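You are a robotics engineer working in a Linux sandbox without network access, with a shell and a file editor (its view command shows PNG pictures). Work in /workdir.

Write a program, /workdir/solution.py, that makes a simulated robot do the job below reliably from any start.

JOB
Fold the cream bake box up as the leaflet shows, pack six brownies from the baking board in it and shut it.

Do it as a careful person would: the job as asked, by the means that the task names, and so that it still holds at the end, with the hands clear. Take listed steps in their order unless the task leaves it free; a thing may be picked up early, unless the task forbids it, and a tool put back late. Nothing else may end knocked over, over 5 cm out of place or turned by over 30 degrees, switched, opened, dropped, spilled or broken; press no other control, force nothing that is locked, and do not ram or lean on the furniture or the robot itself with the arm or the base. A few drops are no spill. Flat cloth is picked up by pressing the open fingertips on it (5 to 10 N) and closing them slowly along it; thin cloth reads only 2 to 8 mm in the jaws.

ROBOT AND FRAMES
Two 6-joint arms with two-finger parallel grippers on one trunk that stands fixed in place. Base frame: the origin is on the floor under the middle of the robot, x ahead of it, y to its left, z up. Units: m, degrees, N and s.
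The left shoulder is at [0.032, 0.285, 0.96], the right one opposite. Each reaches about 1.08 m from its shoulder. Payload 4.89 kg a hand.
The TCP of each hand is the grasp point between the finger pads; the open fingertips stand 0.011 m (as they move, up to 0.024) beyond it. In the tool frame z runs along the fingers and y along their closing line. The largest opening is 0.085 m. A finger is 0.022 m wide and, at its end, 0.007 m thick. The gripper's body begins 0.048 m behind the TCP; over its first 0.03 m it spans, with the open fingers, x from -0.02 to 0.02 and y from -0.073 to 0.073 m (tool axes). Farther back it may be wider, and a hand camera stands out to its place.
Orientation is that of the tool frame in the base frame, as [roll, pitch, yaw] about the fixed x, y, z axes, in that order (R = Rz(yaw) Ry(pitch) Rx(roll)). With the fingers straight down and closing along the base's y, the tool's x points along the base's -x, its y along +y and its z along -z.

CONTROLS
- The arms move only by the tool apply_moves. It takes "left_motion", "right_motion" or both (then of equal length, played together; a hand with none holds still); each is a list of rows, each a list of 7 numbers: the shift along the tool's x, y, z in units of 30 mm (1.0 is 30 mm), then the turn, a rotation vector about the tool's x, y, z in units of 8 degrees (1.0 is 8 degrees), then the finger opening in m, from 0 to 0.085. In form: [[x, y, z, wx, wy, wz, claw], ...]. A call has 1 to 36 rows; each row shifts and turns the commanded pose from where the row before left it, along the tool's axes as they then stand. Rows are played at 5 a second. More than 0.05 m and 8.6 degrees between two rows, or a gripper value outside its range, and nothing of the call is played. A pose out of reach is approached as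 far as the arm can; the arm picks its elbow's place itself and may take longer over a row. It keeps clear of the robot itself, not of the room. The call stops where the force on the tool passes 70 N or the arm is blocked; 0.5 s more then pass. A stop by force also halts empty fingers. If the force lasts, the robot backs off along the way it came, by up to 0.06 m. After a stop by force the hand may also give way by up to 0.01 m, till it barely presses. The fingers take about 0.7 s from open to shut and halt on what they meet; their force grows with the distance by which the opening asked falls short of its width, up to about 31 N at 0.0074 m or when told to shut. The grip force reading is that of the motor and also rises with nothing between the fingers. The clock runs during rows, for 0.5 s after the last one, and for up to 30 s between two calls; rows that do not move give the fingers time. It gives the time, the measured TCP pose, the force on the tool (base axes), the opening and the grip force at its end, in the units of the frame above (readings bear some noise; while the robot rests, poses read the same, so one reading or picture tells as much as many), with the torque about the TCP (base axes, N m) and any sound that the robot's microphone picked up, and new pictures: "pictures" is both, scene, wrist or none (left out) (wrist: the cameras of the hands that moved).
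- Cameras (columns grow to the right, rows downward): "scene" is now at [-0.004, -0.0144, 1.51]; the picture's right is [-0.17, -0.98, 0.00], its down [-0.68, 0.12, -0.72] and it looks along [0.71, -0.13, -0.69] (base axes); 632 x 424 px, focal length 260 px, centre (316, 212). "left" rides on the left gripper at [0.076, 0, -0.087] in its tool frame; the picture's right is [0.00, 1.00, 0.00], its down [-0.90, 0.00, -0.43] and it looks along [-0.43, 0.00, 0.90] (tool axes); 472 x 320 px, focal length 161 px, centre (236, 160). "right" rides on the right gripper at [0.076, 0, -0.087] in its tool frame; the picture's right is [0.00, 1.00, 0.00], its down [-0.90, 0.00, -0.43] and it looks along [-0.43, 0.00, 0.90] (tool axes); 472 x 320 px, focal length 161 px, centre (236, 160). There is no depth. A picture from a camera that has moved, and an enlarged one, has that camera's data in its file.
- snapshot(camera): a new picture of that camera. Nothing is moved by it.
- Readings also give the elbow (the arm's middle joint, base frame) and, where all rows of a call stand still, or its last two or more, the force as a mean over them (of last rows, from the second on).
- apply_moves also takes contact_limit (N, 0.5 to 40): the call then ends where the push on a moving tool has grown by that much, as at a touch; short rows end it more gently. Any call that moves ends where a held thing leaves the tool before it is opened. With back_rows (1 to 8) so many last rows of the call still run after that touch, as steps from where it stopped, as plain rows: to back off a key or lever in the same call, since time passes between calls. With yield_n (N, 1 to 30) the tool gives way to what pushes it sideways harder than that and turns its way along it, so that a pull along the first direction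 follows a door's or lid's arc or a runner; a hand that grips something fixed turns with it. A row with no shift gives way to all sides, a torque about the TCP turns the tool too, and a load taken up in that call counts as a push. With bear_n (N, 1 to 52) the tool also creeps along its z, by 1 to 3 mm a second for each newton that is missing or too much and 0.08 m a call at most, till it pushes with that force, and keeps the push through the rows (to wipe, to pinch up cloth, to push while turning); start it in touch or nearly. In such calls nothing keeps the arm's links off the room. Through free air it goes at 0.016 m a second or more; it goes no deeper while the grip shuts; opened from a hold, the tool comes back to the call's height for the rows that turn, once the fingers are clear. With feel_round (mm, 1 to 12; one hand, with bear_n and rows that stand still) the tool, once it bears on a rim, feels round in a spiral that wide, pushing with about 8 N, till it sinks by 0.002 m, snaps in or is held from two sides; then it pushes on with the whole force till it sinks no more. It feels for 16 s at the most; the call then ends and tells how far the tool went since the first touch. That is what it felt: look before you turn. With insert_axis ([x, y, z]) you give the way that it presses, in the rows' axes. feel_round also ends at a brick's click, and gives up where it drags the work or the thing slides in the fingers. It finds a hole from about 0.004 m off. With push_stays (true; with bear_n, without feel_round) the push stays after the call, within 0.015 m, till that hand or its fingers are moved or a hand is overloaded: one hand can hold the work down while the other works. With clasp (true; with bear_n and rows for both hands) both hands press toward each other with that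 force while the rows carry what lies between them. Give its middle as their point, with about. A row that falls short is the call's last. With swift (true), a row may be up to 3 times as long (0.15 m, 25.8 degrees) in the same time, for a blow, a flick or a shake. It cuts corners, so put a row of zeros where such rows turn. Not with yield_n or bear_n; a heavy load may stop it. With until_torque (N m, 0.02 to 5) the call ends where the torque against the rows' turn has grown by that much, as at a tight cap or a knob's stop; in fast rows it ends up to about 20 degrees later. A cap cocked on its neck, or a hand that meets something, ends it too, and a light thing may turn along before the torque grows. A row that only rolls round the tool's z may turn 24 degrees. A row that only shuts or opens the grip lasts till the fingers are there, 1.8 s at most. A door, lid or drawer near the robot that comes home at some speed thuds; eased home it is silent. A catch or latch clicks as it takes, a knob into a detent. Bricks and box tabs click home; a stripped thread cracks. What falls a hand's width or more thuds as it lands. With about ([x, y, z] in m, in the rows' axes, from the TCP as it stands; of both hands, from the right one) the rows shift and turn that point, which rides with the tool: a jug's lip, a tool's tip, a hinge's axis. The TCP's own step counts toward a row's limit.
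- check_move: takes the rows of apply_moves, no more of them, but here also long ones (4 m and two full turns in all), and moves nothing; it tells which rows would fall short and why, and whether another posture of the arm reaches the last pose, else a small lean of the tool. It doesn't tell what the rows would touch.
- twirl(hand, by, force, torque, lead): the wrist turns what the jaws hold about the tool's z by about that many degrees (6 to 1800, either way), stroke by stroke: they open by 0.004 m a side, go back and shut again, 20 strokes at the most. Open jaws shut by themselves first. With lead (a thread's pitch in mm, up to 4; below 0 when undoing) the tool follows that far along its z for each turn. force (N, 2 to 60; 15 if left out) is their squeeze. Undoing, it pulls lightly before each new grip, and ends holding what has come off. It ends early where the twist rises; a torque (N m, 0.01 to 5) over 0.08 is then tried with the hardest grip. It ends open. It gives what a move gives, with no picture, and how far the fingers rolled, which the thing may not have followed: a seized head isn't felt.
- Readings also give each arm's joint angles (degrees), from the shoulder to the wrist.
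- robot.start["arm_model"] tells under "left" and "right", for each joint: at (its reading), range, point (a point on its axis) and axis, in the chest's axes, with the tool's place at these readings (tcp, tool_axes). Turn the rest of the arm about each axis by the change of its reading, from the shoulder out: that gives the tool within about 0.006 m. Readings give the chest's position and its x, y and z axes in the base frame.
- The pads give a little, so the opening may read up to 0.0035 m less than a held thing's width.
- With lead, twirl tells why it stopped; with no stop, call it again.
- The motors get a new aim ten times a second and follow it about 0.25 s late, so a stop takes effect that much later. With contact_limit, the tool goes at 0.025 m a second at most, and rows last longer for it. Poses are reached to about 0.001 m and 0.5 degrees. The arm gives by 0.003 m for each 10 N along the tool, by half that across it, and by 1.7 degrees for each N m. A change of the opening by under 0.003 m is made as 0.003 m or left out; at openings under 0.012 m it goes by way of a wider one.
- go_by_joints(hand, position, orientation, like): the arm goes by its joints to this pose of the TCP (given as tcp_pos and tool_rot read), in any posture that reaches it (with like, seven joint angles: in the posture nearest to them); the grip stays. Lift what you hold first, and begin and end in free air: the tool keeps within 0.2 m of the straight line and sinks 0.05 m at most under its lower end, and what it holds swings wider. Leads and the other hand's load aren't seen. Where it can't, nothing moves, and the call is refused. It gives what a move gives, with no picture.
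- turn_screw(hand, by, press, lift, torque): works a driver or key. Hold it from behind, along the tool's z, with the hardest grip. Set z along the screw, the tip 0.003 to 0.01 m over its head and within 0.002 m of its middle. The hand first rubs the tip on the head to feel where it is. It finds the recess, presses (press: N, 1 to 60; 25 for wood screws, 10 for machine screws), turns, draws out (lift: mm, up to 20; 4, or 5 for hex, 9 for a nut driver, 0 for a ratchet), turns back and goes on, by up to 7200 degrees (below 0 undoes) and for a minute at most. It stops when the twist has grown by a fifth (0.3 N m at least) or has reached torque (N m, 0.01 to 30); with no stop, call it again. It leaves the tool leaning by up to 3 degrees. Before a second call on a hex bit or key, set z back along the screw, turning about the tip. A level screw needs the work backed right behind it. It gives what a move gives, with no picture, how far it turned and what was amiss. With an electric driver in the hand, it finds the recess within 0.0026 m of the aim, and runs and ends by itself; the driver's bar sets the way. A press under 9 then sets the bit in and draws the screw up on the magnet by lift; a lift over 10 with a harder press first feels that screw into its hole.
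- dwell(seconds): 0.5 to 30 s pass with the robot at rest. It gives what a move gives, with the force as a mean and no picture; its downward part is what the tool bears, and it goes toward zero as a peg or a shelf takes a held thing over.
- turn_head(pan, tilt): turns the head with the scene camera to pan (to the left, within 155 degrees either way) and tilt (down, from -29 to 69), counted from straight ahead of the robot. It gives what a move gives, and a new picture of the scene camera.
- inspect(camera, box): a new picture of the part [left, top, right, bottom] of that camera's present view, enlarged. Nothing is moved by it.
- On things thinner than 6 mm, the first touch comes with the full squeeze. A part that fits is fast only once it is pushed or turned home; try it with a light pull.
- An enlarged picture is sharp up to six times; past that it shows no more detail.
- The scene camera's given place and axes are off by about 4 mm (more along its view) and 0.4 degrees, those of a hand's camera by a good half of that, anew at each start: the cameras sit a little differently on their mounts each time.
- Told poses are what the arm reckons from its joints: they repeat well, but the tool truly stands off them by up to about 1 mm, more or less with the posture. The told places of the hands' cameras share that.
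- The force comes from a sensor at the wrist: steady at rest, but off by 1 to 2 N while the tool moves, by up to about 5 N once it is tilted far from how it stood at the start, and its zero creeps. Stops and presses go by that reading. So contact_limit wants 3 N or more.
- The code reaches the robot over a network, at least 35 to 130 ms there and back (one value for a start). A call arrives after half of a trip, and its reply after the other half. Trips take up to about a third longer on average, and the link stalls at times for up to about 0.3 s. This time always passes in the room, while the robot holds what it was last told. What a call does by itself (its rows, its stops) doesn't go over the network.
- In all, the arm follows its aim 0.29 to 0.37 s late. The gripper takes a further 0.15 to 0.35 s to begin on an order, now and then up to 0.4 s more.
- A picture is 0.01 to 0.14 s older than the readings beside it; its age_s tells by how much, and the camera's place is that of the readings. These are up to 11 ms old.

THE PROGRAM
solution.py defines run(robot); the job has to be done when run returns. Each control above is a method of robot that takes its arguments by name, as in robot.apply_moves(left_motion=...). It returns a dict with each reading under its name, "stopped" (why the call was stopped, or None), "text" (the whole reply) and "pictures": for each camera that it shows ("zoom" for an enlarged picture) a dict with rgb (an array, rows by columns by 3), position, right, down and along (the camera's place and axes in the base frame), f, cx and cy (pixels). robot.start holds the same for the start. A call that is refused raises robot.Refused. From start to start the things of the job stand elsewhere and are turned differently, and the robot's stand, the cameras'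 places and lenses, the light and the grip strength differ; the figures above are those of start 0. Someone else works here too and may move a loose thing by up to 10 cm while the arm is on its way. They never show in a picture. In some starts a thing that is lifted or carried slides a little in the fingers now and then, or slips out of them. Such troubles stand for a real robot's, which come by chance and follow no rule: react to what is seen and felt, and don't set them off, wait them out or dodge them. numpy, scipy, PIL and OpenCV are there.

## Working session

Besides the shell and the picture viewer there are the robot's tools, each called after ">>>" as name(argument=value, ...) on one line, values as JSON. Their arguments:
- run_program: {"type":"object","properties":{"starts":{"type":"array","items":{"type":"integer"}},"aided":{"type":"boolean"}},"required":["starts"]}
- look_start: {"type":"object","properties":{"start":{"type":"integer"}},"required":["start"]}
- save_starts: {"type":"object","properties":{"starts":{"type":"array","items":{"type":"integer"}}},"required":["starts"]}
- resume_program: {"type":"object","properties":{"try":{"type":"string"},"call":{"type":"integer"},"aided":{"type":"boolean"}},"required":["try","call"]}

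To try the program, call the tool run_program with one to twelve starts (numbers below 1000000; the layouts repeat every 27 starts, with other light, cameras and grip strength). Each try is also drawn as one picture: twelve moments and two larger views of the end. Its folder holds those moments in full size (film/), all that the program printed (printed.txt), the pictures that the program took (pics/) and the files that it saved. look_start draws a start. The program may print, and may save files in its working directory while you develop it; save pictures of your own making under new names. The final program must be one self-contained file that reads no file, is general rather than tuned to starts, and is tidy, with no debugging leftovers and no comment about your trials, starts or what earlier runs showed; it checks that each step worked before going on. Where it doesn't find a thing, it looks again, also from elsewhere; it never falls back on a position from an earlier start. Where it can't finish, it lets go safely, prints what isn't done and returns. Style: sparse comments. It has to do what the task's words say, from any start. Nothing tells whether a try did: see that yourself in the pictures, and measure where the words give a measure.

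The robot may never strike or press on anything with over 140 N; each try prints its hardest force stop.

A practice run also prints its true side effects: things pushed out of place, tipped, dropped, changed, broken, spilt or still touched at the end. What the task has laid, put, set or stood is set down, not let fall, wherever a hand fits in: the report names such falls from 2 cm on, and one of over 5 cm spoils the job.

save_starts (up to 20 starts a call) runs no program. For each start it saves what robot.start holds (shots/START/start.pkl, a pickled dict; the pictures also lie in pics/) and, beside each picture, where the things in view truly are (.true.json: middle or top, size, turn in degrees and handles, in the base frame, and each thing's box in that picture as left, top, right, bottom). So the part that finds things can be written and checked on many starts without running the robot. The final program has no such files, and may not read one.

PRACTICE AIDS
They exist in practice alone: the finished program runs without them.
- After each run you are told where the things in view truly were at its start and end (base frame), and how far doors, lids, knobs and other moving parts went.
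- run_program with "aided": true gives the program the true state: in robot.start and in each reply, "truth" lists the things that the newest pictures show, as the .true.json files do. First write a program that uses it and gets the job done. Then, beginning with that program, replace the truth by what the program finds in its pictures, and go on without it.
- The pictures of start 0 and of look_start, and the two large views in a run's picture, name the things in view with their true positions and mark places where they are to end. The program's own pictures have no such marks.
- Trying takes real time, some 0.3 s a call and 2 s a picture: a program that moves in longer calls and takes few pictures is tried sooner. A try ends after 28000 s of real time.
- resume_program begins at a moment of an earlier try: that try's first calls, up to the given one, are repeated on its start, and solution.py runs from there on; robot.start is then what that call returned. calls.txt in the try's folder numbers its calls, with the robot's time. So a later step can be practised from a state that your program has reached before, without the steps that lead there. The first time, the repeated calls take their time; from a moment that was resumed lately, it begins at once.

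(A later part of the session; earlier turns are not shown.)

View /workdir/pics/m.png

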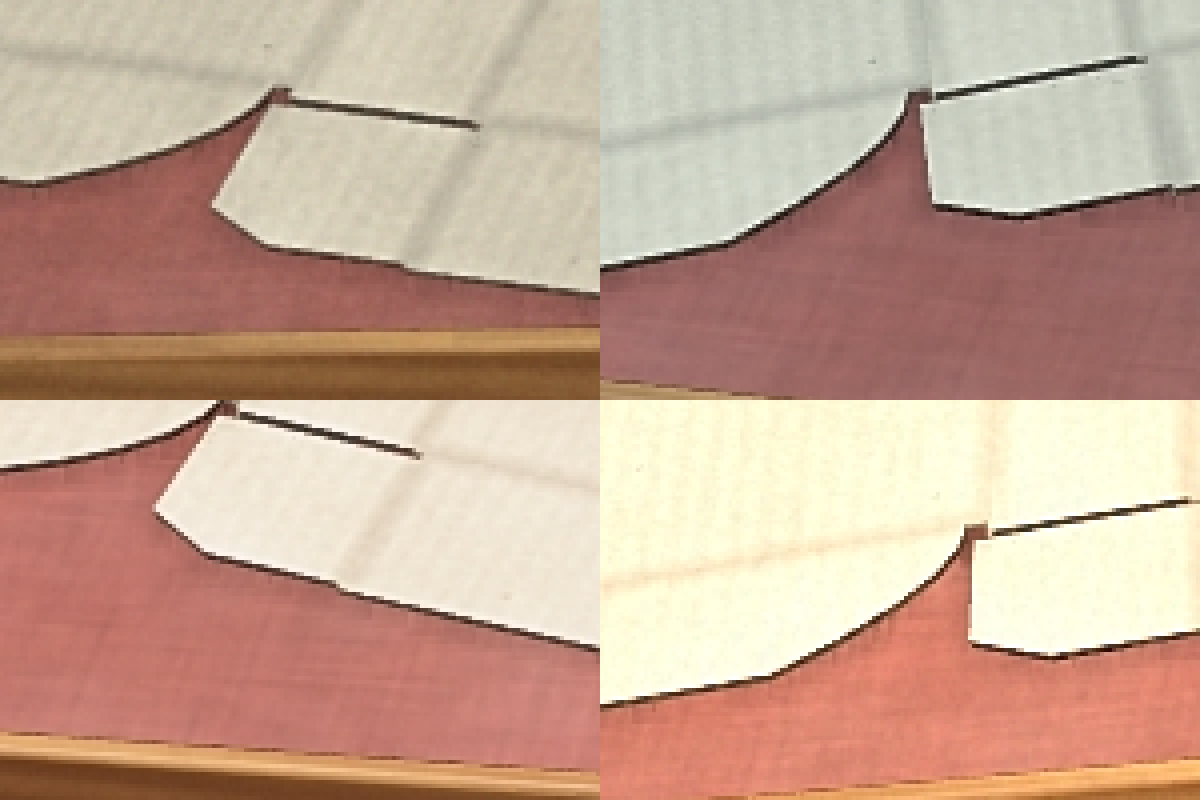

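```bash
cd /workdir; ls; cat lib.py
```

```text
__pycache__
data.py
e1.py
e10.py
e11.py
e12.py
e13.py
e14.py
e15.py
e16.py
e17.py
e18.py
e2.py
e3.py
e4.py
e5.py
e6.py
e7.py
e8.py
e9.py
geo.py
job.py
kin.py
last.sh
lib.py
lib0.py
mk.sh
mont.py
ortho.py
pics
runs
shots
show_truth.py
solution.py
st.py
start0
summ.py
t1.py
t2.py
t3.py
t4.py
tab.py
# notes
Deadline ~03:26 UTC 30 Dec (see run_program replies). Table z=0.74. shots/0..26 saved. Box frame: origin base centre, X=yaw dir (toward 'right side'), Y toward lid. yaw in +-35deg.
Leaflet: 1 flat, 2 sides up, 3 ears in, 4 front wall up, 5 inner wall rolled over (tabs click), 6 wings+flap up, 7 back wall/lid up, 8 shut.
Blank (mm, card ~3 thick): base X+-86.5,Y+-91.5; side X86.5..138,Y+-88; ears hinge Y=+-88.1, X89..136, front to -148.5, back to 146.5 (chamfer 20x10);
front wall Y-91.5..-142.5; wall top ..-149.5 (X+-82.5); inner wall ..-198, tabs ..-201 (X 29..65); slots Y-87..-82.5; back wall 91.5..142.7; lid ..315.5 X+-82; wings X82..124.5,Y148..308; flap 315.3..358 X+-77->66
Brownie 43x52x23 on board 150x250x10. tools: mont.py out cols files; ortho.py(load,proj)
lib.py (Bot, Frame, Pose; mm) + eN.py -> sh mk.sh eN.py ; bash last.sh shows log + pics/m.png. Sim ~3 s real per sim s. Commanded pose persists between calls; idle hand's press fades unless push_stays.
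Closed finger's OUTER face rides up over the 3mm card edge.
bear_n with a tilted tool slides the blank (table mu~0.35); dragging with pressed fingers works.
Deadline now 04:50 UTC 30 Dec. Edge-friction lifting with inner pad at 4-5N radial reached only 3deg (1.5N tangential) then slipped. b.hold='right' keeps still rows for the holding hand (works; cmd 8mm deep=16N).
Table 1.23x0.72, near edge x~0.61-0.68 parallel to y (layout 14: turned ~-42deg). Board often 2-5cm from blank's front end; leaflet foot ~0.38 behind near edge.
import numpy as np, cv2
from scipy.spatial.transform import Rotation as Rot
A=lambda *v: np.array(v,float)
UP=A(0,0,1)
import builtins,time,re
class Trouble(Exception): pass
T0=time.time()
def print(*a):
    with open('log.txt','a') as f: builtins.print(*a,file=f)
def unit(v): v=np.asarray(v,float); return v/np.linalg.norm(v)
def Rof(rpy): return Rot.from_euler('xyz', rpy, degrees=True).as_matrix()
def rot(axis,deg): return Rot.from_rotvec(unit(axis)*np.radians(deg)).as_matrix()
def RX(a): return rot((1,0,0),a)
def RY(a): return rot((0,1,0),a)
def RZ(a): return rot((0,0,1),a)
DOWN=np.diag([-1.,1,-1])
sin=lambda a: np.sin(np.radians(a)); cos=lambda a: np.cos(np.radians(a))
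def reach(g): return 11+np.sqrt(57.5**2-(g/2-5.5)**2)-44
class Pose:
    def __init__(s,p,R,g): s.p=np.asarray(p,float); s.R=R; s.g=float(g)
    def __add__(s,v): return Pose(s.p+np.asarray(v,float),s.R,s.g)
    def grip(s,g): return Pose(s.p,s.R,g)
class Frame:
    def __init__(s,x,y,yaw,z=740.): s.o=A(x,y,z); s.yaw=yaw; s.R=RZ(yaw)
    def pt(s,p): return s.o+np.asarray(p,float)@s.R.T
    def inv(s,p): return (np.asarray(p,float)-s.o)@s.R
    def tip(s,p,R,g=0,off=(0,0,0)):
        R=s.R@R
        return Pose(s.pt(p)-R@(A(0,0,reach(g))+off),R,g)
def between(a,b,step=40,ang=8,n=None):
    rv=Rot.from_matrix(a.R.T@b.R).as_rotvec()
    n=n or max(1,int(np.ceil(max(np.linalg.norm(b.p-a.p)/step,np.degrees(np.linalg.norm(rv))/ang)-1e-6)))
    return [Pose(a.p+(b.p-a.p)*i/n,a.R@Rot.from_rotvec(rv*i/n).as_matrix(),b.g) for i in range(1,n+1)]
class Bot:
    def __init__(s,robot):
        s.robot=robot; s.r=robot.start; s.cmd={}; s.hold=None
        for h in('left','right'): s.cmd[h]=s.pose(h); s.cmd[h].g=min(85,max(0,s.cmd[h].g)) if s.cmd[h].g>1.5 else 0
    def pose(s,h): return Pose(A(*s.r[h+'_tcp_pos'])*1000,Rof(s.r[h+'_tool_rot']),s.r[h+'_finger_gap']*1000)
    def force(s,h): return A(*s.r[h+'_wrist_force'])
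    def sync(s,h): s.cmd[h]=s.pose(h).grip(s.cmd[h].g)
    def rows(s,h,path):
        out=[];a=s.cmd[h]
        for b in path:
            out.append([float(v) for v in(*(a.R.T@(b.p-a.p)/30),*(Rot.from_matrix(a.R.T@b.R).as_rotvec(degrees=True)/8),b.g/1000)]); a=b
        return out
    def go(s,left=None,right=None,step=40,ang=8,**kw):
        paths={}
        for h,w in(('left',left),('right',right)):
            if w is None and s.hold==h: w=s.cmd[h]
            if w is None: continue
            a=s.cmd[h]; paths[h]=[]
            for b in([w] if isinstance(w,Pose) else w): paths[h]+=between(a,b,step,ang); a=b
        n=max(map(len,paths.values()))
        for h in paths: paths[h]+=[paths[h][-1]]*(n-len(paths[h]))
        i=0
        while i<n:
            s.r=s.robot.apply_moves(**{h+'_motion':s.rows(h,p[i:i+36]) for h,p in paths.items()},**kw)
            for h,p in paths.items(): s.cmd[h]=p[i:i+36][-1]
            extra=[l for l in s.r['text'].split('\n') if not l.startswith(('time_s','left_','right_','chest','head','left joints','right joints','stops so far'))]
            if extra: print('   !',' | '.join(extra).replace('the force on the tool changed by as much as was asked; the commanded pose now lies on the row\'s line, as far along as the tool got','touch')[:300])
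            why=s.r['stopped']
            if why or 'out of reach' in s.r['text']:
                for h in paths:
                    if why or h!=s.hold: s.sync(h)
                if why and 'left the tool' in why:
                    k=int(re.search(r'row (\d+)',s.r['text']).group(1))
                    return s.go(**{h:p[i+k-1:] for h,p in paths.items()},step=step,ang=ang,**kw)
                if why and 'contact_limit' in kw and 'changed by' in why: break
                raise Trouble(why or 'out of reach')
            i+=36
        return s.r
    def tip(s,h,F):
        q=s.pose(h); return F.inv(q.p+q.R[:,2]*reach(q.g))
    def log(s,tag,F,hs='lr'):
        o=f"{tag} t={s.r['time_s']:.0f}"
        for h in('left','right'):
            if h[0] not in hs: continue
            q=s.pose(h); tip=q.p+q.R[:,2]*reach(q.g)
            o+=f" | {h[0]} tip{F.inv(tip).round(1)} err{((q.p-s.cmd[h].p)@F.R).round(1)} F{(s.force(h)@F.R).round(1)} g{q.g:.1f}/{s.r[h+'_grasp_force']}"
        print(' '.join(o.split()))
np.set_printoptions(suppress=True,linewidth=200)
def project(c,P):
    d=np.asarray(P)/1000-np.array(c['position']); z=d@np.array(c['along'])
    return np.stack([c['cx']+c['f']*(d@np.array(c['right']))/z, c['cy']+c['f']*(d@np.array(c['down']))/z],-1)
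def angles(r):
    return ' '.join(sorted((''.join(w[0] for w in t['name'][15:].split())+f"={t['now']:.0f}") if 'now' in t else f"box{t['centre']},{t['yaw']},{t['tilt']}" for t in r.get('truth',[]) if 'now' in t or t['name']=='cream bake box'))
def true_frame(r):
    T={t['name'][15:]:t for t in r['truth'] if t['name'].startswith('cream')}
    M={'left side':(-86.5,0),'right side':(86.5,0),'back wall':(0,91.5),'front wall':(0,-91.5)}
    if abs(T.get('back wall',{}).get('now',9))<2:
        M['lid']=(0,142.7)
        if abs(T.get('lid',{}).get('now',0))<2: M.update({'lid flap':(0,315.3),'left lid wing':(-82.1,229.5),'right lid wing':(82.1,229.5)})
    a=[M[k] for k in M if k in T]; b=[T[k]['pivot'][:2] for k in M if k in T]
    if '' in T: a.append((0,0)); b.append(T['']['centre'][:2])
    a=np.array(a)@[1,1j]; b=np.array(b)@[1000,1000j]
    w=np.sum((b-b.mean())*np.conj(a-a.mean())); w/=abs(w); o=b.mean()-w*a.mean()
    return Frame(o.real,o.imag,np.degrees(np.angle(w)))
SCENE={}
def peek(bot,P,tag='',w=60):
    if not SCENE:
        SCENE.update(bot.robot.start.get('pictures',{}).get('scene') or bot.robot.snapshot(camera='scene')['pictures']['scene'])
    u,v=project(SCENE,P)
    r=bot.robot.inspect(camera='scene',box=[int(u-w),int(v-w*2/3),int(u+w),int(v+w*2/3)])
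    print('  peek',tag,angles(r)); return r
def axes(z,y):
    z=unit(z); y=unit(y-z*(z@np.asarray(y,float))); return np.column_stack([np.cross(y,z),y,z])
def about(F,pose,pt,axis,deg):
    R=rot(F.R@A(*axis),deg); c=F.pt(pt); return Pose(c+R@(pose.p-c),R@pose.R,pose.g)
def fold_pose(F,hinge,out,a,r,g,n=0,flip=1,da=0):
    """tip centre r from the hinge along a flap folded by a, n off its mid-plane to the inside"""
    out=A(*out); e=out*cos(a)+UP*sin(a); m=-out*sin(a)+UP*cos(a)
    a+=da; z=-(out*cos(a)+UP*sin(a)); y=(-out*sin(a)+UP*cos(a))*flip
    return F.tip(A(*hinge)+e*r+m*n,axes(z,y),g)
def press(b,want,step=2.0):
    """lower the hands till each bears its force"""
    b.go(**{h:[b.cmd[h]]*2 for h in want}); z={h:b.force(h)[2] for h in want}
    for i in range(8):
        miss={h:want[h]-(b.force(h)[2]-z[h]) for h in want}
        if all(m<0.25*want[h] for h,m in miss.items()): return True
        b.go(**{h:b.cmd[h]+(0,0,-min(m*0.45,6)) for h,m in miss.items()},step=3)
def drag(b,F,G,f=9):
    Rr=RX(25)@DOWN; Rl=DOWN
    W=Frame(0,0,0,0)
    b.go(right=W.tip(F.pt((0,-60,10)),Rr,0),left=W.tip(F.pt((0,220,8)),Rl,0))
    press(b,{'left':f,'right':f}); b.log('press',F)
    n=int(max(np.linalg.norm(G.o-F.o)/12,abs(G.yaw-F.yaw)/3))+1
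    Fs=[Frame(*(F.o+(G.o-F.o)*t)[:2],F.yaw+(G.yaw-F.yaw)*t) for t in np.linspace(0,1,n+1)[1:]]
    b.go(**{h:[b.cmd[h]+(f.pt((0,y,0))-F.pt((0,y,0))) for f in Fs] for h,y in(('left',220),('right',-60))}); b.log('dragged',G)
    b.go(left=b.cmd['left']+(0,0,60),right=b.cmd['right']+(0,0,60))
JOINTS=[0,1,3,4,5,6]
class Arm:
    def __init__(s,m):
        s.at=np.array(m['at'])[JOINTS]; s.rng=np.array(m['range'])[JOINTS]+np.outer([5,5,16,5,5,7],[1,-1])
        s.pt=np.array(m['point'])[JOINTS]*1000+A(0,0,960); s.ax=np.array([unit(m['axis'][i]) for i in JOINTS])
        s.tcp=np.array(m['tcp'])*1000+A(0,0,960); s.R=Rot.from_matrix(np.array(m['tool_axes']).T).as_matrix()
    def fk(s,q):
        R=np.eye(3);t=np.zeros(3);P=[];W=[]
        Rs=Rot.from_rotvec(s.ax*np.radians(q-s.at)[:,None]).as_matrix()
        for i in range(6):
            P.append(R@s.pt[i]+t);W.append(R@s.ax[i]); R=R@Rs[i]; t=P[-1]-R@s.pt[i]
        return R@s.tcp+t,R@s.R,np.array(P),np.array(W)
    def follow(s,q,path):
        a=Pose(*s.fk(q)[:2],0)
        for b in path:
            for c in between(a,b,60,15):
                for _ in range(12):
                    p,R,P,W=s.fk(q); e=np.r_[(c.p-p)/300,Rot.from_matrix(c.R@R.T).as_rotvec()]
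                    if np.abs(e).max()<3e-3: break
                    J=np.vstack([np.cross(W,p-P).T/300,W.T]); d=J.T@np.linalg.solve(J@J.T+1e-4*np.eye(6),e)
                    q=np.clip(q+np.degrees(d)*min(1,.4/np.abs(d).max()),s.rng[:,0],s.rng[:,1])
                else: return None
            a=b
        return q
MODEL={'left': {'at': [11.74, 21.83, 0.0, 83.58, 105.44, 89.98, 11.76], 'range': [[-170.0, 170.0], [-95.0, 112.0], [0.0, 0.0], [2.0, 164.0], [-66.0, 273.0], [-170.0, 170.0], [-175.0, 175.0]], 'point': [[0.06, 0.42, 0.0], [0.0319, 0.2849, 0.0], [0.0319, 0.2849, 0.0], [0.2133, 0.381, 0.3945], [0.5833, 0.3041, 0.2903], [0.5575, 0.1797, 0.2903], [0.6554, 0.1594, 0.1904]], 'axis': [[0.0, 0.0, -1.0], [0.2035, 0.9791, 0.0], [0.0, 0.0, 0.0], [0.2035, 0.9791, 0.0], [-0.2035, -0.9791, 0.0], [0.9791, -0.2035, 0.0004], [-0.0004, 0.0004, 1.0]], 'slides': [False, False, False, False, False, False, False], 'tcp': [0.6555, 0.1593, 0.0483], 'tool_axes': [[-1.0, -0.0003, -0.0004], [-0.0003, 1.0, -0.0004], [0.0004, -0.0004, -1.0]]}, 'right': {'at': [-16.12, 3.16, 0.0, 100.94, 104.07, 90.0, -16.1], 'range': [[-170.0, 170.0], [-95.0, 112.0], [0.0, 0.0], [2.0, 164.0], [-66.0, 273.0], [-170.0, 170.0], [-175.0, 175.0]], 'point': [[0.06, -0.42, 0.0], [0.0983, -0.2874, 0.0], [0.0983, -0.2874, 0.0], [0.0844, -0.4198, 0.4244], [0.4497, -0.5253, 0.3289], [0.4849, -0.4033, 0.3289], [0.581, -0.4311, 0.2289]], 'axis': [[0.0, 0.0, 1.0], [0.2776, 0.9607, 0.0], [0.0, 0.0, 0.0], [0.2776, 0.9607, 0.0], [-0.2776, -0.9607, 0.0], [-0.9607, 0.2776, 0.0004], [-0.0003, 0.0002, -1.0]], 'slides': [False, False, False, False, False, False, False], 'tcp': [0.5809, -0.431, 0.0868], 'tool_axes': [[-1.0, 0.0003, 0.0003], [0.0003, 1.0, 0.0002], [-0.0003, 0.0002, -1.0]]}}
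def lid_state(r,F):
    T={t['name'][15:]:t for t in r['truth'] if t['name'].startswith('cream')}
    o=''
    for k in('lid','lid flap'):
        if k in T:
            p=F.inv(A(*T[k]['pivot'])*1000); o+=f' {k}@{p[1:].round(1)}'
            if k=='lid': o+=f' bw~{np.degrees(np.arctan2(p[2]-1.5,p[1]-91.5)):.0f}'
    print('    ',o)
```

```bash
cd /workdir; cat st.py job.py
```

```text
def look(b,F,tag='',w=70,at=(0,0,30)):
    r=peek(b,F.pt(at),tag,w)
    try:
        G=true_frame(r); return G if np.isfinite(G.yaw) else F
    except Exception: return F
def lean(F,toward,tilt,flip=1):
    t=unit(A(*toward,0)); return axes(-(t*sin(tilt)+UP*cos(tilt)),np.cross(UP,t)*flip)
def natural(F,R,want=(-1,0,0)):
    return R if (F.R@R)[:,0]@A(*want)>=0 else R@RZ(180)
def hold_pose(F,at,toward,tilt,g,z,cam=(-1,0,0)):
    return F.tip((*at,3+z+11*sin(tilt)),natural(F,lean(F,toward,tilt),cam),g)
def plane_pose(F,hinge,out,u,w,e,g,R_like=None,off=0,cam=(-1,0,0)):
    out=A(*out,0); d=-(out*cos(e)+UP*sin(e)); n=-out*sin(e)+UP*cos(e)
    R=axes(d,n)
    if (F.R@np.cross(UP,out))@A(*cam)*(np.cross(UP,out)@R[:,0])<0: R=R@RZ(180)
    return F.tip(A(*hinge,1.5)+out*u+UP*w-n*off,R,g)
def rod(F,hinge,out,L,a,e=42,back=0,cam=(-1,0,0),lap=14):
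    E=A(cos(a),sin(a)); m=A(sin(a),-cos(a)); d=-A(cos(e),sin(e)); n=A(-sin(e),cos(e))
    if a<=e: c=L*E+1.5*m+d*lap-n*7
    else: c=(L-lap)*E+1.5*m-n*np.clip(3*cos(a-e),-1,1)*6
    c=c-d*back
    return plane_pose(F,hinge,out,*c,e,0,cam=cam)
LEFT,RIGHT='left','right'
OTHER={LEFT:RIGHT,RIGHT:LEFT}
SIDE={LEFT:1,RIGHT:-1}
def span(a,b,step):
    return np.linspace(a,b,int(abs(b-a)/step)+2)[1:]
class Job:
    def __init__(s,robot,T,F=None):
        s.b=Bot(robot); s.robot=robot; s.T=T; s.F=F or true_frame(robot.start)
    def locate(s,tag='',at=(0,0,30),w=70):
        s.F=look(s.b,s.F,tag,w,at); print('   F',s.T.inv(s.F.o).round(1),round(s.F.yaw-s.T.yaw,1))
    def see(s,tag='',at=(0,0,30),w=50): peek(s.b,s.F.pt(at),tag,w)
    def placed(s,u,v,yaw): return Frame(*s.T.pt((u,v,0))[:2],s.T.yaw+yaw)
    def park_pose(s,h): return s.T.tip((0,SIDE[h]*300,200),DOWN,s.b.cmd[h].g)
    def raised(s,h,z=130):
        c=s.b.cmd[h]; return c+(0,0,max(0,s.T.o[2]+z-c.p[2]))
    def park(s,*hs): s.b.go(**{h:[s.raised(h),s.park_pose(h)] for h in hs})
    def over(s,h,pose,z=130):
        return [s.raised(h,z),pose+(0,0,max(0,s.T.o[2]+z-pose.p[2])),pose]
    def holder(s,h,at,z,tilt=30,g=70,toward=None):
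        R=s.T.R@lean(s.T,toward or(0,SIDE[h]),tilt)
        if R[2,0]<0: R=R@RZ(180)
        return Pose(s.F.pt((*at,3+z+11*sin(tilt)))-R[:,2]*reach(g),R,g)
    def hold(s,h,at,**k):
        s.b.go(**{h:s.holder(h,at,-16,**k)},step=10); s.b.hold=h; s.b.log('hold',s.F)
    def unhold(s):
        h,s.b.hold=s.b.hold,None; s.b.go(**{h:s.b.cmd[h]+(0,0,30)},step=15); return h
    def drag(s):
        b=s.b
        for _ in range(4):
            F=s.F; y=1.3*(F.yaw-s.T.yaw)
            u,v,_z=s.T.inv(F.pt((-120,y,0))); v0=s.T.inv(F.o)[1]
            d=s.T.R@A(-32-u,np.clip(-v0,-0,150) if v0<-15 else 0,0)
            if -50<u<-22 and v0>-25: return y
            H=lambda z: hold_pose(F,(10,30),(-1,0),0,70,z)
            b.go(left=s.over(LEFT,H(25)),right=[s.raised(RIGHT),s.park_pose(RIGHT)]); b.go(left=H(-4),step=8)
            b.go(left=H(-4)+d*1.08,step=12); b.log('drag',F,'l')
            s.F=Frame(*(F.o+d)[:2],F.yaw); s.park(LEFT); s.locate('dragged')
    def crease(s,h,hinge,out,L,top,cam,wait=5,at=(0,0,30)):
        b=s.b; R=lambda a,**k: rod(s.F,hinge,out,L,a,cam=cam,**k)
        b.go(**{h:s.over(h,R(-10,back=40))})
        b.go(**{h:[R(-10)]+[R(a) for a in span(-10,top,9)]},step=14); b.log('creased',s.F); s.see('top',at)
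        b.go(**{h:[R(top)]*int(wait*5)}); b.log('held',s.F); s.see('top',at)
        b.go(**{h:[R(a) for a in span(top,top/3,14)]+[R(top/3,back=25)]})
    def first_side(s,y):
        b=s.b; at=(30,y/2)
        b.go(right=s.over(RIGHT,s.holder(RIGHT,at,20))); s.hold(RIGHT,at)
        s.crease(LEFT,(-86.5,y),(-1,0),51.5,168,s.T.R@A(0,-1,0))
        s.unhold(); s.park(LEFT,RIGHT); s.locate('side 1')
    def wall_grip(s,F,hinge,out,a,g,r=22,cam=(-1,0,0)):
        out=A(*out,0); e=out*cos(a)+UP*sin(a)
        return F.tip(A(*hinge,1.5)+e*r,axes(-e,out)@RZ(180*cam),g)
    def turn_blank(s):
        b=s.b; F=s.F; u0,v0,_=s.T.inv(F.o); a0=F.yaw-s.T.yaw
        G=lambda F,g,r=22: s.wall_grip(F,(-86.5,10),(-1,0),88,g,r,0)
        flip=int(G(s.placed(0,0,-45),0).R[:,0]@s.T.R[:,0]>0)
        G=lambda F,g,r=22: s.wall_grip(F,(-86.5,10),(-1,0),88,g,r,flip)
        b.go(left=s.over(LEFT,G(F,40,75))+[G(F,40)])
        b.go(left=[G(F,0)]*5); b.log('pinch',F,'l')
        Fs=[s.placed(u0,0,a0)]+[s.placed(u0+(15-u0)*min(1,1.6*t),0,a0+(-90-a0)*t) for t in span(0,1,6/(a0+90))]
        b.go(left=[G(f,0) for f in Fs],step=20); s.F=F=Fs[-1]; b.log('turned',F,'l')
        b.go(left=[G(F,40)]*4+[G(F,40,75)]); s.park(LEFT); s.locate('turned')
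    def pin(s,h):
        b=s.b
        if b.hold==h: return
        if b.hold: s.unhold()
        k=OTHER[h]; b.go(**{h:s.raised(h),k:[s.raised(k),s.park_pose(k)]})
        b.go(**{h:s.over(h,s.holder(h,(0,27),20,tilt=25,g=44))}); s.hold(h,(0,27),tilt=25,g=44)
    def second_side(s):
        s.pin(LEFT); s.crease(RIGHT,(86.5,-50),(1,0),51.5,168,s.T.R@A(-1,0,0)); s.see('side 2')
    def ear(s,h,sx,sy,a=88):
        b=s.b; F=s.F; U=A(sx*cos(a),0,sin(a)); N=A(-sx*sin(a),0,cos(a)); Y=A(0,sy,0)
        R=natural(F,axes(-U,N),s.T.R@A(-1,0,0)); G=50
        P=lambda n,t,up=20,g=G: F.tip(A(sx*86.5,sy*88.1,1.5)+N*n+Y*t+U*up,R,g)
        def at(e,r=33):
            n=r*sin(e)-1.5*cos(e)-11*np.clip((100-e)/20,0,1); t=r*cos(e)+1.5*sin(e)+11
            return n-G/2,t
        b.go(**{h:s.over(h,P(-72,40,70),100)})
        b.go(**{h:[P(-72,40)]+[P(*at(e)) for e in span(-30,125,14)]+[P(2,-24)]},step=14); b.log('V',F)
        b.go(**{h:[P(2,-24,g=10)]*5}); b.log('squeeze',F); s.see()
        b.go(**{h:[P(2,-24,65,g=13)]},step=14); s.see('rest')
    def ears(s):
        for h in(LEFT,RIGHT):
            s.pin(OTHER[h]); s.ear(h,-SIDE[h],1); s.ear(h,-SIDE[h],-1)
    def roll_pose(s,fw,wt,iw,e,l,g=None,back=0,side=1,phi=15):
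        D=lambda a: A(-cos(a),sin(a))
        d=A(cos(e),-sin(e)); n=A(sin(e),cos(e)); a=fw+wt+iw
        c=A(-91.5,1.5)+51*D(fw)+7*D(fw+wt)+1.5*D(a-90)+l*D(a)-n*7*np.clip((e+100-a)/20,0,1)
        if g is None: g=(c[0]+93)/sin(e)
        c=c-n*g/2-d*(back+11*sin(phi))
        return s.F.tip((0,*c),axes(A(0,*d)*cos(phi)+A(side*sin(phi),0,0),A(0,*n))@RZ(180),g)
    def front_up(s,h):
        b=s.b; sx=-SIDE[h]; F=s.F
        d=-A(sx*cos(42),0,sin(42)); n=A(-sx*sin(42),0,cos(42)); R=natural(F,axes(d,n),s.T.R@A(-1,0,0))
        P=lambda a,back=0,r=38: F.tip(A(sx*86.5,-91.5-r*cos(a)-1.5*sin(a)-11,1.5+r*sin(a)-1.5*cos(a))+d*(16-back)-n*7,R,0)
        b.go(**{h:s.over(h,P(-12,42))})
        b.go(**{h:[P(-12)]+[P(a) for a in span(-12,88,10)]},step=14); b.log('front up',F); s.see(at=(0,-90,30))
        b.go(**{h:[P(a) for a in span(88,25,15)]+[P(25,45)]}); s.see(at=(0,-90,30))
    def fork_pose(s,fw,a,g,t,side=1,phi=20):
        D=lambda a: A(0,-cos(a),sin(a))
        c=A(0,-91.5,1.5)+51*D(fw)+(t+11*sin(phi))*D(a)
        return s.F.tip(c,axes(-D(a)*cos(phi)+A(side*sin(phi),0,0),D(a+90))@RZ(180),g)
    def front(s,h):
        b=s.b; k=OTHER[h]; see=lambda t='': s.see(t,at=(0,-90,30))
        s.pin(k); s.front_up(h)
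        K=lambda *a,**k: s.fork_pose(*a,side=SIDE[h],**k)
        b.go(**{h:[s.raised(h,110),K(44,44,60,72)]})
        b.go(**{h:[K(44,44,60,20)]+[K(44,44,8,20)]*4+[K(44,44,8,-2)]},step=14); b.log('fork',s.F); see()
        for path in([(42,60,8,-2),(39,75,8,-1),(36,90,8,1)],[(32,105,8,3),(29,120,8,3)]+[(26,133,8,3)]*16):
            b.go(**{h:[K(*p) for p in path]},step=10,ang=6); b.log(f'twist {path[-1]}',s.F); see()
        b.go(**{h:[K(30,115,8,5),K(35,98,30,8),K(35,98,50,20),K(35,98,50,75)]},step=14); see('rel')
        P=lambda *a,**k: s.roll_pose(*a,side=SIDE[h],**k)
        q=P(25,52,2,52,24,48,back=15)
        b.go(**{h:[q+s.F.R@A(0,0,70),q]}); b.log('ready',s.F); see()
        for path in([(25,52,2,52,24,48),(40,58,2,52,24,48),(55,64,3,52,24,48),(68,70,4,52,24,46)],[(80,76,5,54,24,44),(90,84,8,56,26)],
                    [(90,90,15,62,28),(90,90,30,68,30)],[(90,90,45,78,36),(90,90,58,90,42)],[(90,88,68,98,45)]*2,[(90,84,84,100,45),(90,80,95,100,45)],[(90,80,100,100,45,0)]*5,[(90,90,90,90,45,0)]*4):
            b.go(**{h:[P(*p) for p in path]},step=8,ang=4); b.log(f'roll {path[-1]}',s.F); see()
        b.go(**{h:[P(90,90,90,90,34,30)]*4+[P(90,90,90,90,34,30,back=60)]}); see('rel')
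        s.unhold(); s.park(LEFT,RIGHT); s.locate('front')
    def reachable(s,h,path):
        b=s.b; rows=b.rows(h,path)
        if Arm(MODEL[h]).follow(np.array(b.r[h+'_joint angles'])[JOINTS],path) is None: return False
        t=s.robot.check_move(**{h+'_motion':rows})['text']
        if 'every row' not in t: print('   check',h,' '.join(t.split())[:150])
        return 'every row' in t
    def grip_pose(s,F,wall,g,flip,lean,z=24):
        at,out={'L':((-86.5,20),(-1,0,0)),'R':((86.5,20),(1,0,0)),'F':((0,-88),(0,-1,0))}[wall]
        return F.tip((*at,z+11*abs(sin(lean))),axes(-UP,A(*out))@RY(lean)@RZ(180*flip),g)
    def carry(s,u,v,yaw,options):
        b=s.b; F=s.F; u0,v0,_=s.T.inv(F.o); a0=F.yaw-s.T.yaw
        n=int(max(abs(yaw-a0)/8,np.hypot(u-u0,v-v0)/25))+2
        Fs=[s.placed(u0+(u-u0)*t,v0+(v-v0)*t,a0+(yaw-a0)*t) for t in np.linspace(0,1,n)]
        for h,wall,flip,lean in options:
            G=lambda F,g,z=24: s.grip_pose(F,wall,g,flip,lean,z)
            come=s.over(h,G(F,36,75))+[G(F,36)]
            if s.reachable(h,come+[G(f,0) for f in Fs]+[G(Fs[-1],36,110)]): break
        else: raise Trouble('no grip')
        print('carry',h,wall,flip,lean)
        b.go(**{h:come}); b.go(**{h:[G(F,0)]*5}); b.log('pinch',F,h[0])
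        b.go(**{h:[G(f,0) for f in Fs]}); s.F=F=Fs[-1]; b.log('moved',F,h[0])
        b.go(**{h:[G(F,36)]*4+[G(F,36,110)]}); s.park(h); s.locate('carried',w=90)
    def side_rod(s,hinge,out,side,edge,r,a,back=0,e=42,lap=13):
        out=A(*out,0); side=A(*side,0); E=out*cos(a)+UP*sin(a); M=out*sin(a)-UP*cos(a)
        d=-(side*cos(e)+UP*sin(e)); R=natural(s.F,axes(d,UP),s.T.R@A(-1,0,0))
        pts=np.array([R@A(x,y*(7+t/6),-t) for x in(-11,11) for y in(-1,1) for t in range(0,40,2)])
        gap=np.max(-pts[pts@side<=lap]@M)
        return s.F.tip(A(*hinge,1.5)+side*(edge-lap)+E*r+M*(1.5+gap)-d*back,R,0)
    def lid_flaps(s):
        b=s.b; at=(0,208)
        for h in(RIGHT,LEFT):
            k=OTHER[h]; sx=SIDE[h]
            b.go(**{k:s.over(k,s.holder(k,at,20,tilt=25,g=44))}); s.hold(k,at,tilt=25,g=44)
            if h==RIGHT:
                P=lambda a,back=0: s.side_rod((0,315.3),(0,1),(sx,0),70,27,a,back)
                b.go(**{h:s.over(h,P(-15,42))})
                b.go(**{h:[P(-15)]+[P(a) for a in span(-15,150,12)]},step=14); b.log('flap',s.F); s.see(at=(0,270,20))
                b.go(**{h:[P(150)]*15+[P(a) for a in span(150,60,15)]+[P(60,45)]}); s.see('rest',at=(0,270,20))
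            s.crease(h,(sx*82.1,277),(sx,0),42.4,95,s.T.R@A(-1,0,0),0.2,(0,270,20)); s.see('rest',at=(0,270,20))
            s.unhold(); s.park(LEFT,RIGHT)
        s.locate('lid flaps',at=(0,150,20),w=90)
    def lid_up(s,h=LEFT):
        b=s.b; k=OTHER[h]; sx=SIDE[h]; at=(0,-5); see=lambda t='': s.see(t,at=(0,100,60),w=70)
        b.go(**{k:s.over(k,s.holder(k,at,20,tilt=25,g=44))}); s.hold(k,at,tilt=25,g=44)
        P=lambda a,back=0: s.side_rod((0,91.5),(0,1),(sx,0),82,195,a,back,lap=18)
        out=s.F.R@A(sx*80,0,0)
        b.go(**{h:s.over(h,P(-4)+out)})
        b.go(**{h:[P(-4)]+[P(a) for a in span(-4,60,6)]},step=20); b.log('lid up',s.F); see()
        for a0,a1 in((60,90),(90,100)):
            b.go(**{h:[P(a) for a in span(a0,a1,6)]},step=20); b.log('lid up',s.F); see()
        b.go(**{h:[P(100)]*15+[P(a) for a in span(100,25,8)]+[P(25)+out]}); see('rest')
        s.unhold(); s.park(LEFT,RIGHT); s.locate('lid up',w=90)
    def cake_pose(s,p,yaw,lean,g,z):
        R=RZ(yaw)@RY(-lean)@DOWN
        return Pose(A(*p[:2],z+11*abs(sin(lean)))-R[:,2]*reach(g),R,g)
    def lid_rod(s,bw,lid,back=0,e=42,lap=24):
        q=rod(s.F,(0,91.5+51.2*cos(bw)),(0,1),172.8,bw+lid,e,back,s.T.R@A(-1,0,0),lap)
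        return q+(0,0,51.2*sin(bw))
    def wing_pose(s,sx,bw,lid,a,w=28,u=125,out=0,e=38):
        F=s.F; t=bw+lid; U=A(0,cos(t),sin(t)); N=A(0,-sin(t),cos(t)); X=A(sx,0,0)
        p=A(sx*82.1,91.5+51.2*cos(bw),1.5+51.2*sin(bw))+U*u+(X*cos(a)+N*sin(a))*w+(X*sin(a)-N*cos(a))*1.5+X*out
        d=-(X*cos(e)+UP*sin(e)); n=-X*sin(e)+UP*cos(e)
        return F.tip(p-n*7,natural(F,axes(d,n),s.T.R@A(-1,0,0)),0)
    def lid_point(s,bw,lid,u,w):
        t=bw+lid
        return A(0,91.5+51.2*cos(bw),1.5+51.2*sin(bw))+A(0,cos(t),sin(t))*u+A(0,-sin(t),cos(t))*w
    def poke(s,p,normal,d):
        R=natural(s.F,axes(d,UP),s.T.R@A(-1,0,0))
        corner=max((R@A(x,y,0) for x in(-11,11) for y in(-7,7)),key=lambda c:-c@normal)
        return s.F.tip(p-normal*(corner@normal),R,0)
    def top_pose(s,sx,bw,lid,off=0,u=135):
        t=bw+lid; M=A(0,sin(t),-cos(t))
        return s.poke(s.lid_point(bw,lid,u,-1.5-off)+(sx*15,0,0),M,-A(sx*.55,.35,.75))
    def flap_pose(s,sx,bw,lid,a,off=0,r=17):
        t=bw+lid+a; M=A(0,sin(t),-cos(t))
        return s.poke(s.lid_point(bw,lid,172.8,0)+A(0,cos(t),sin(t))*r+M*(1.5+off)+(sx*40,0,0),M,-A(sx*cos(42)*cos(25),-cos(42)*sin(25),sin(42)))
```

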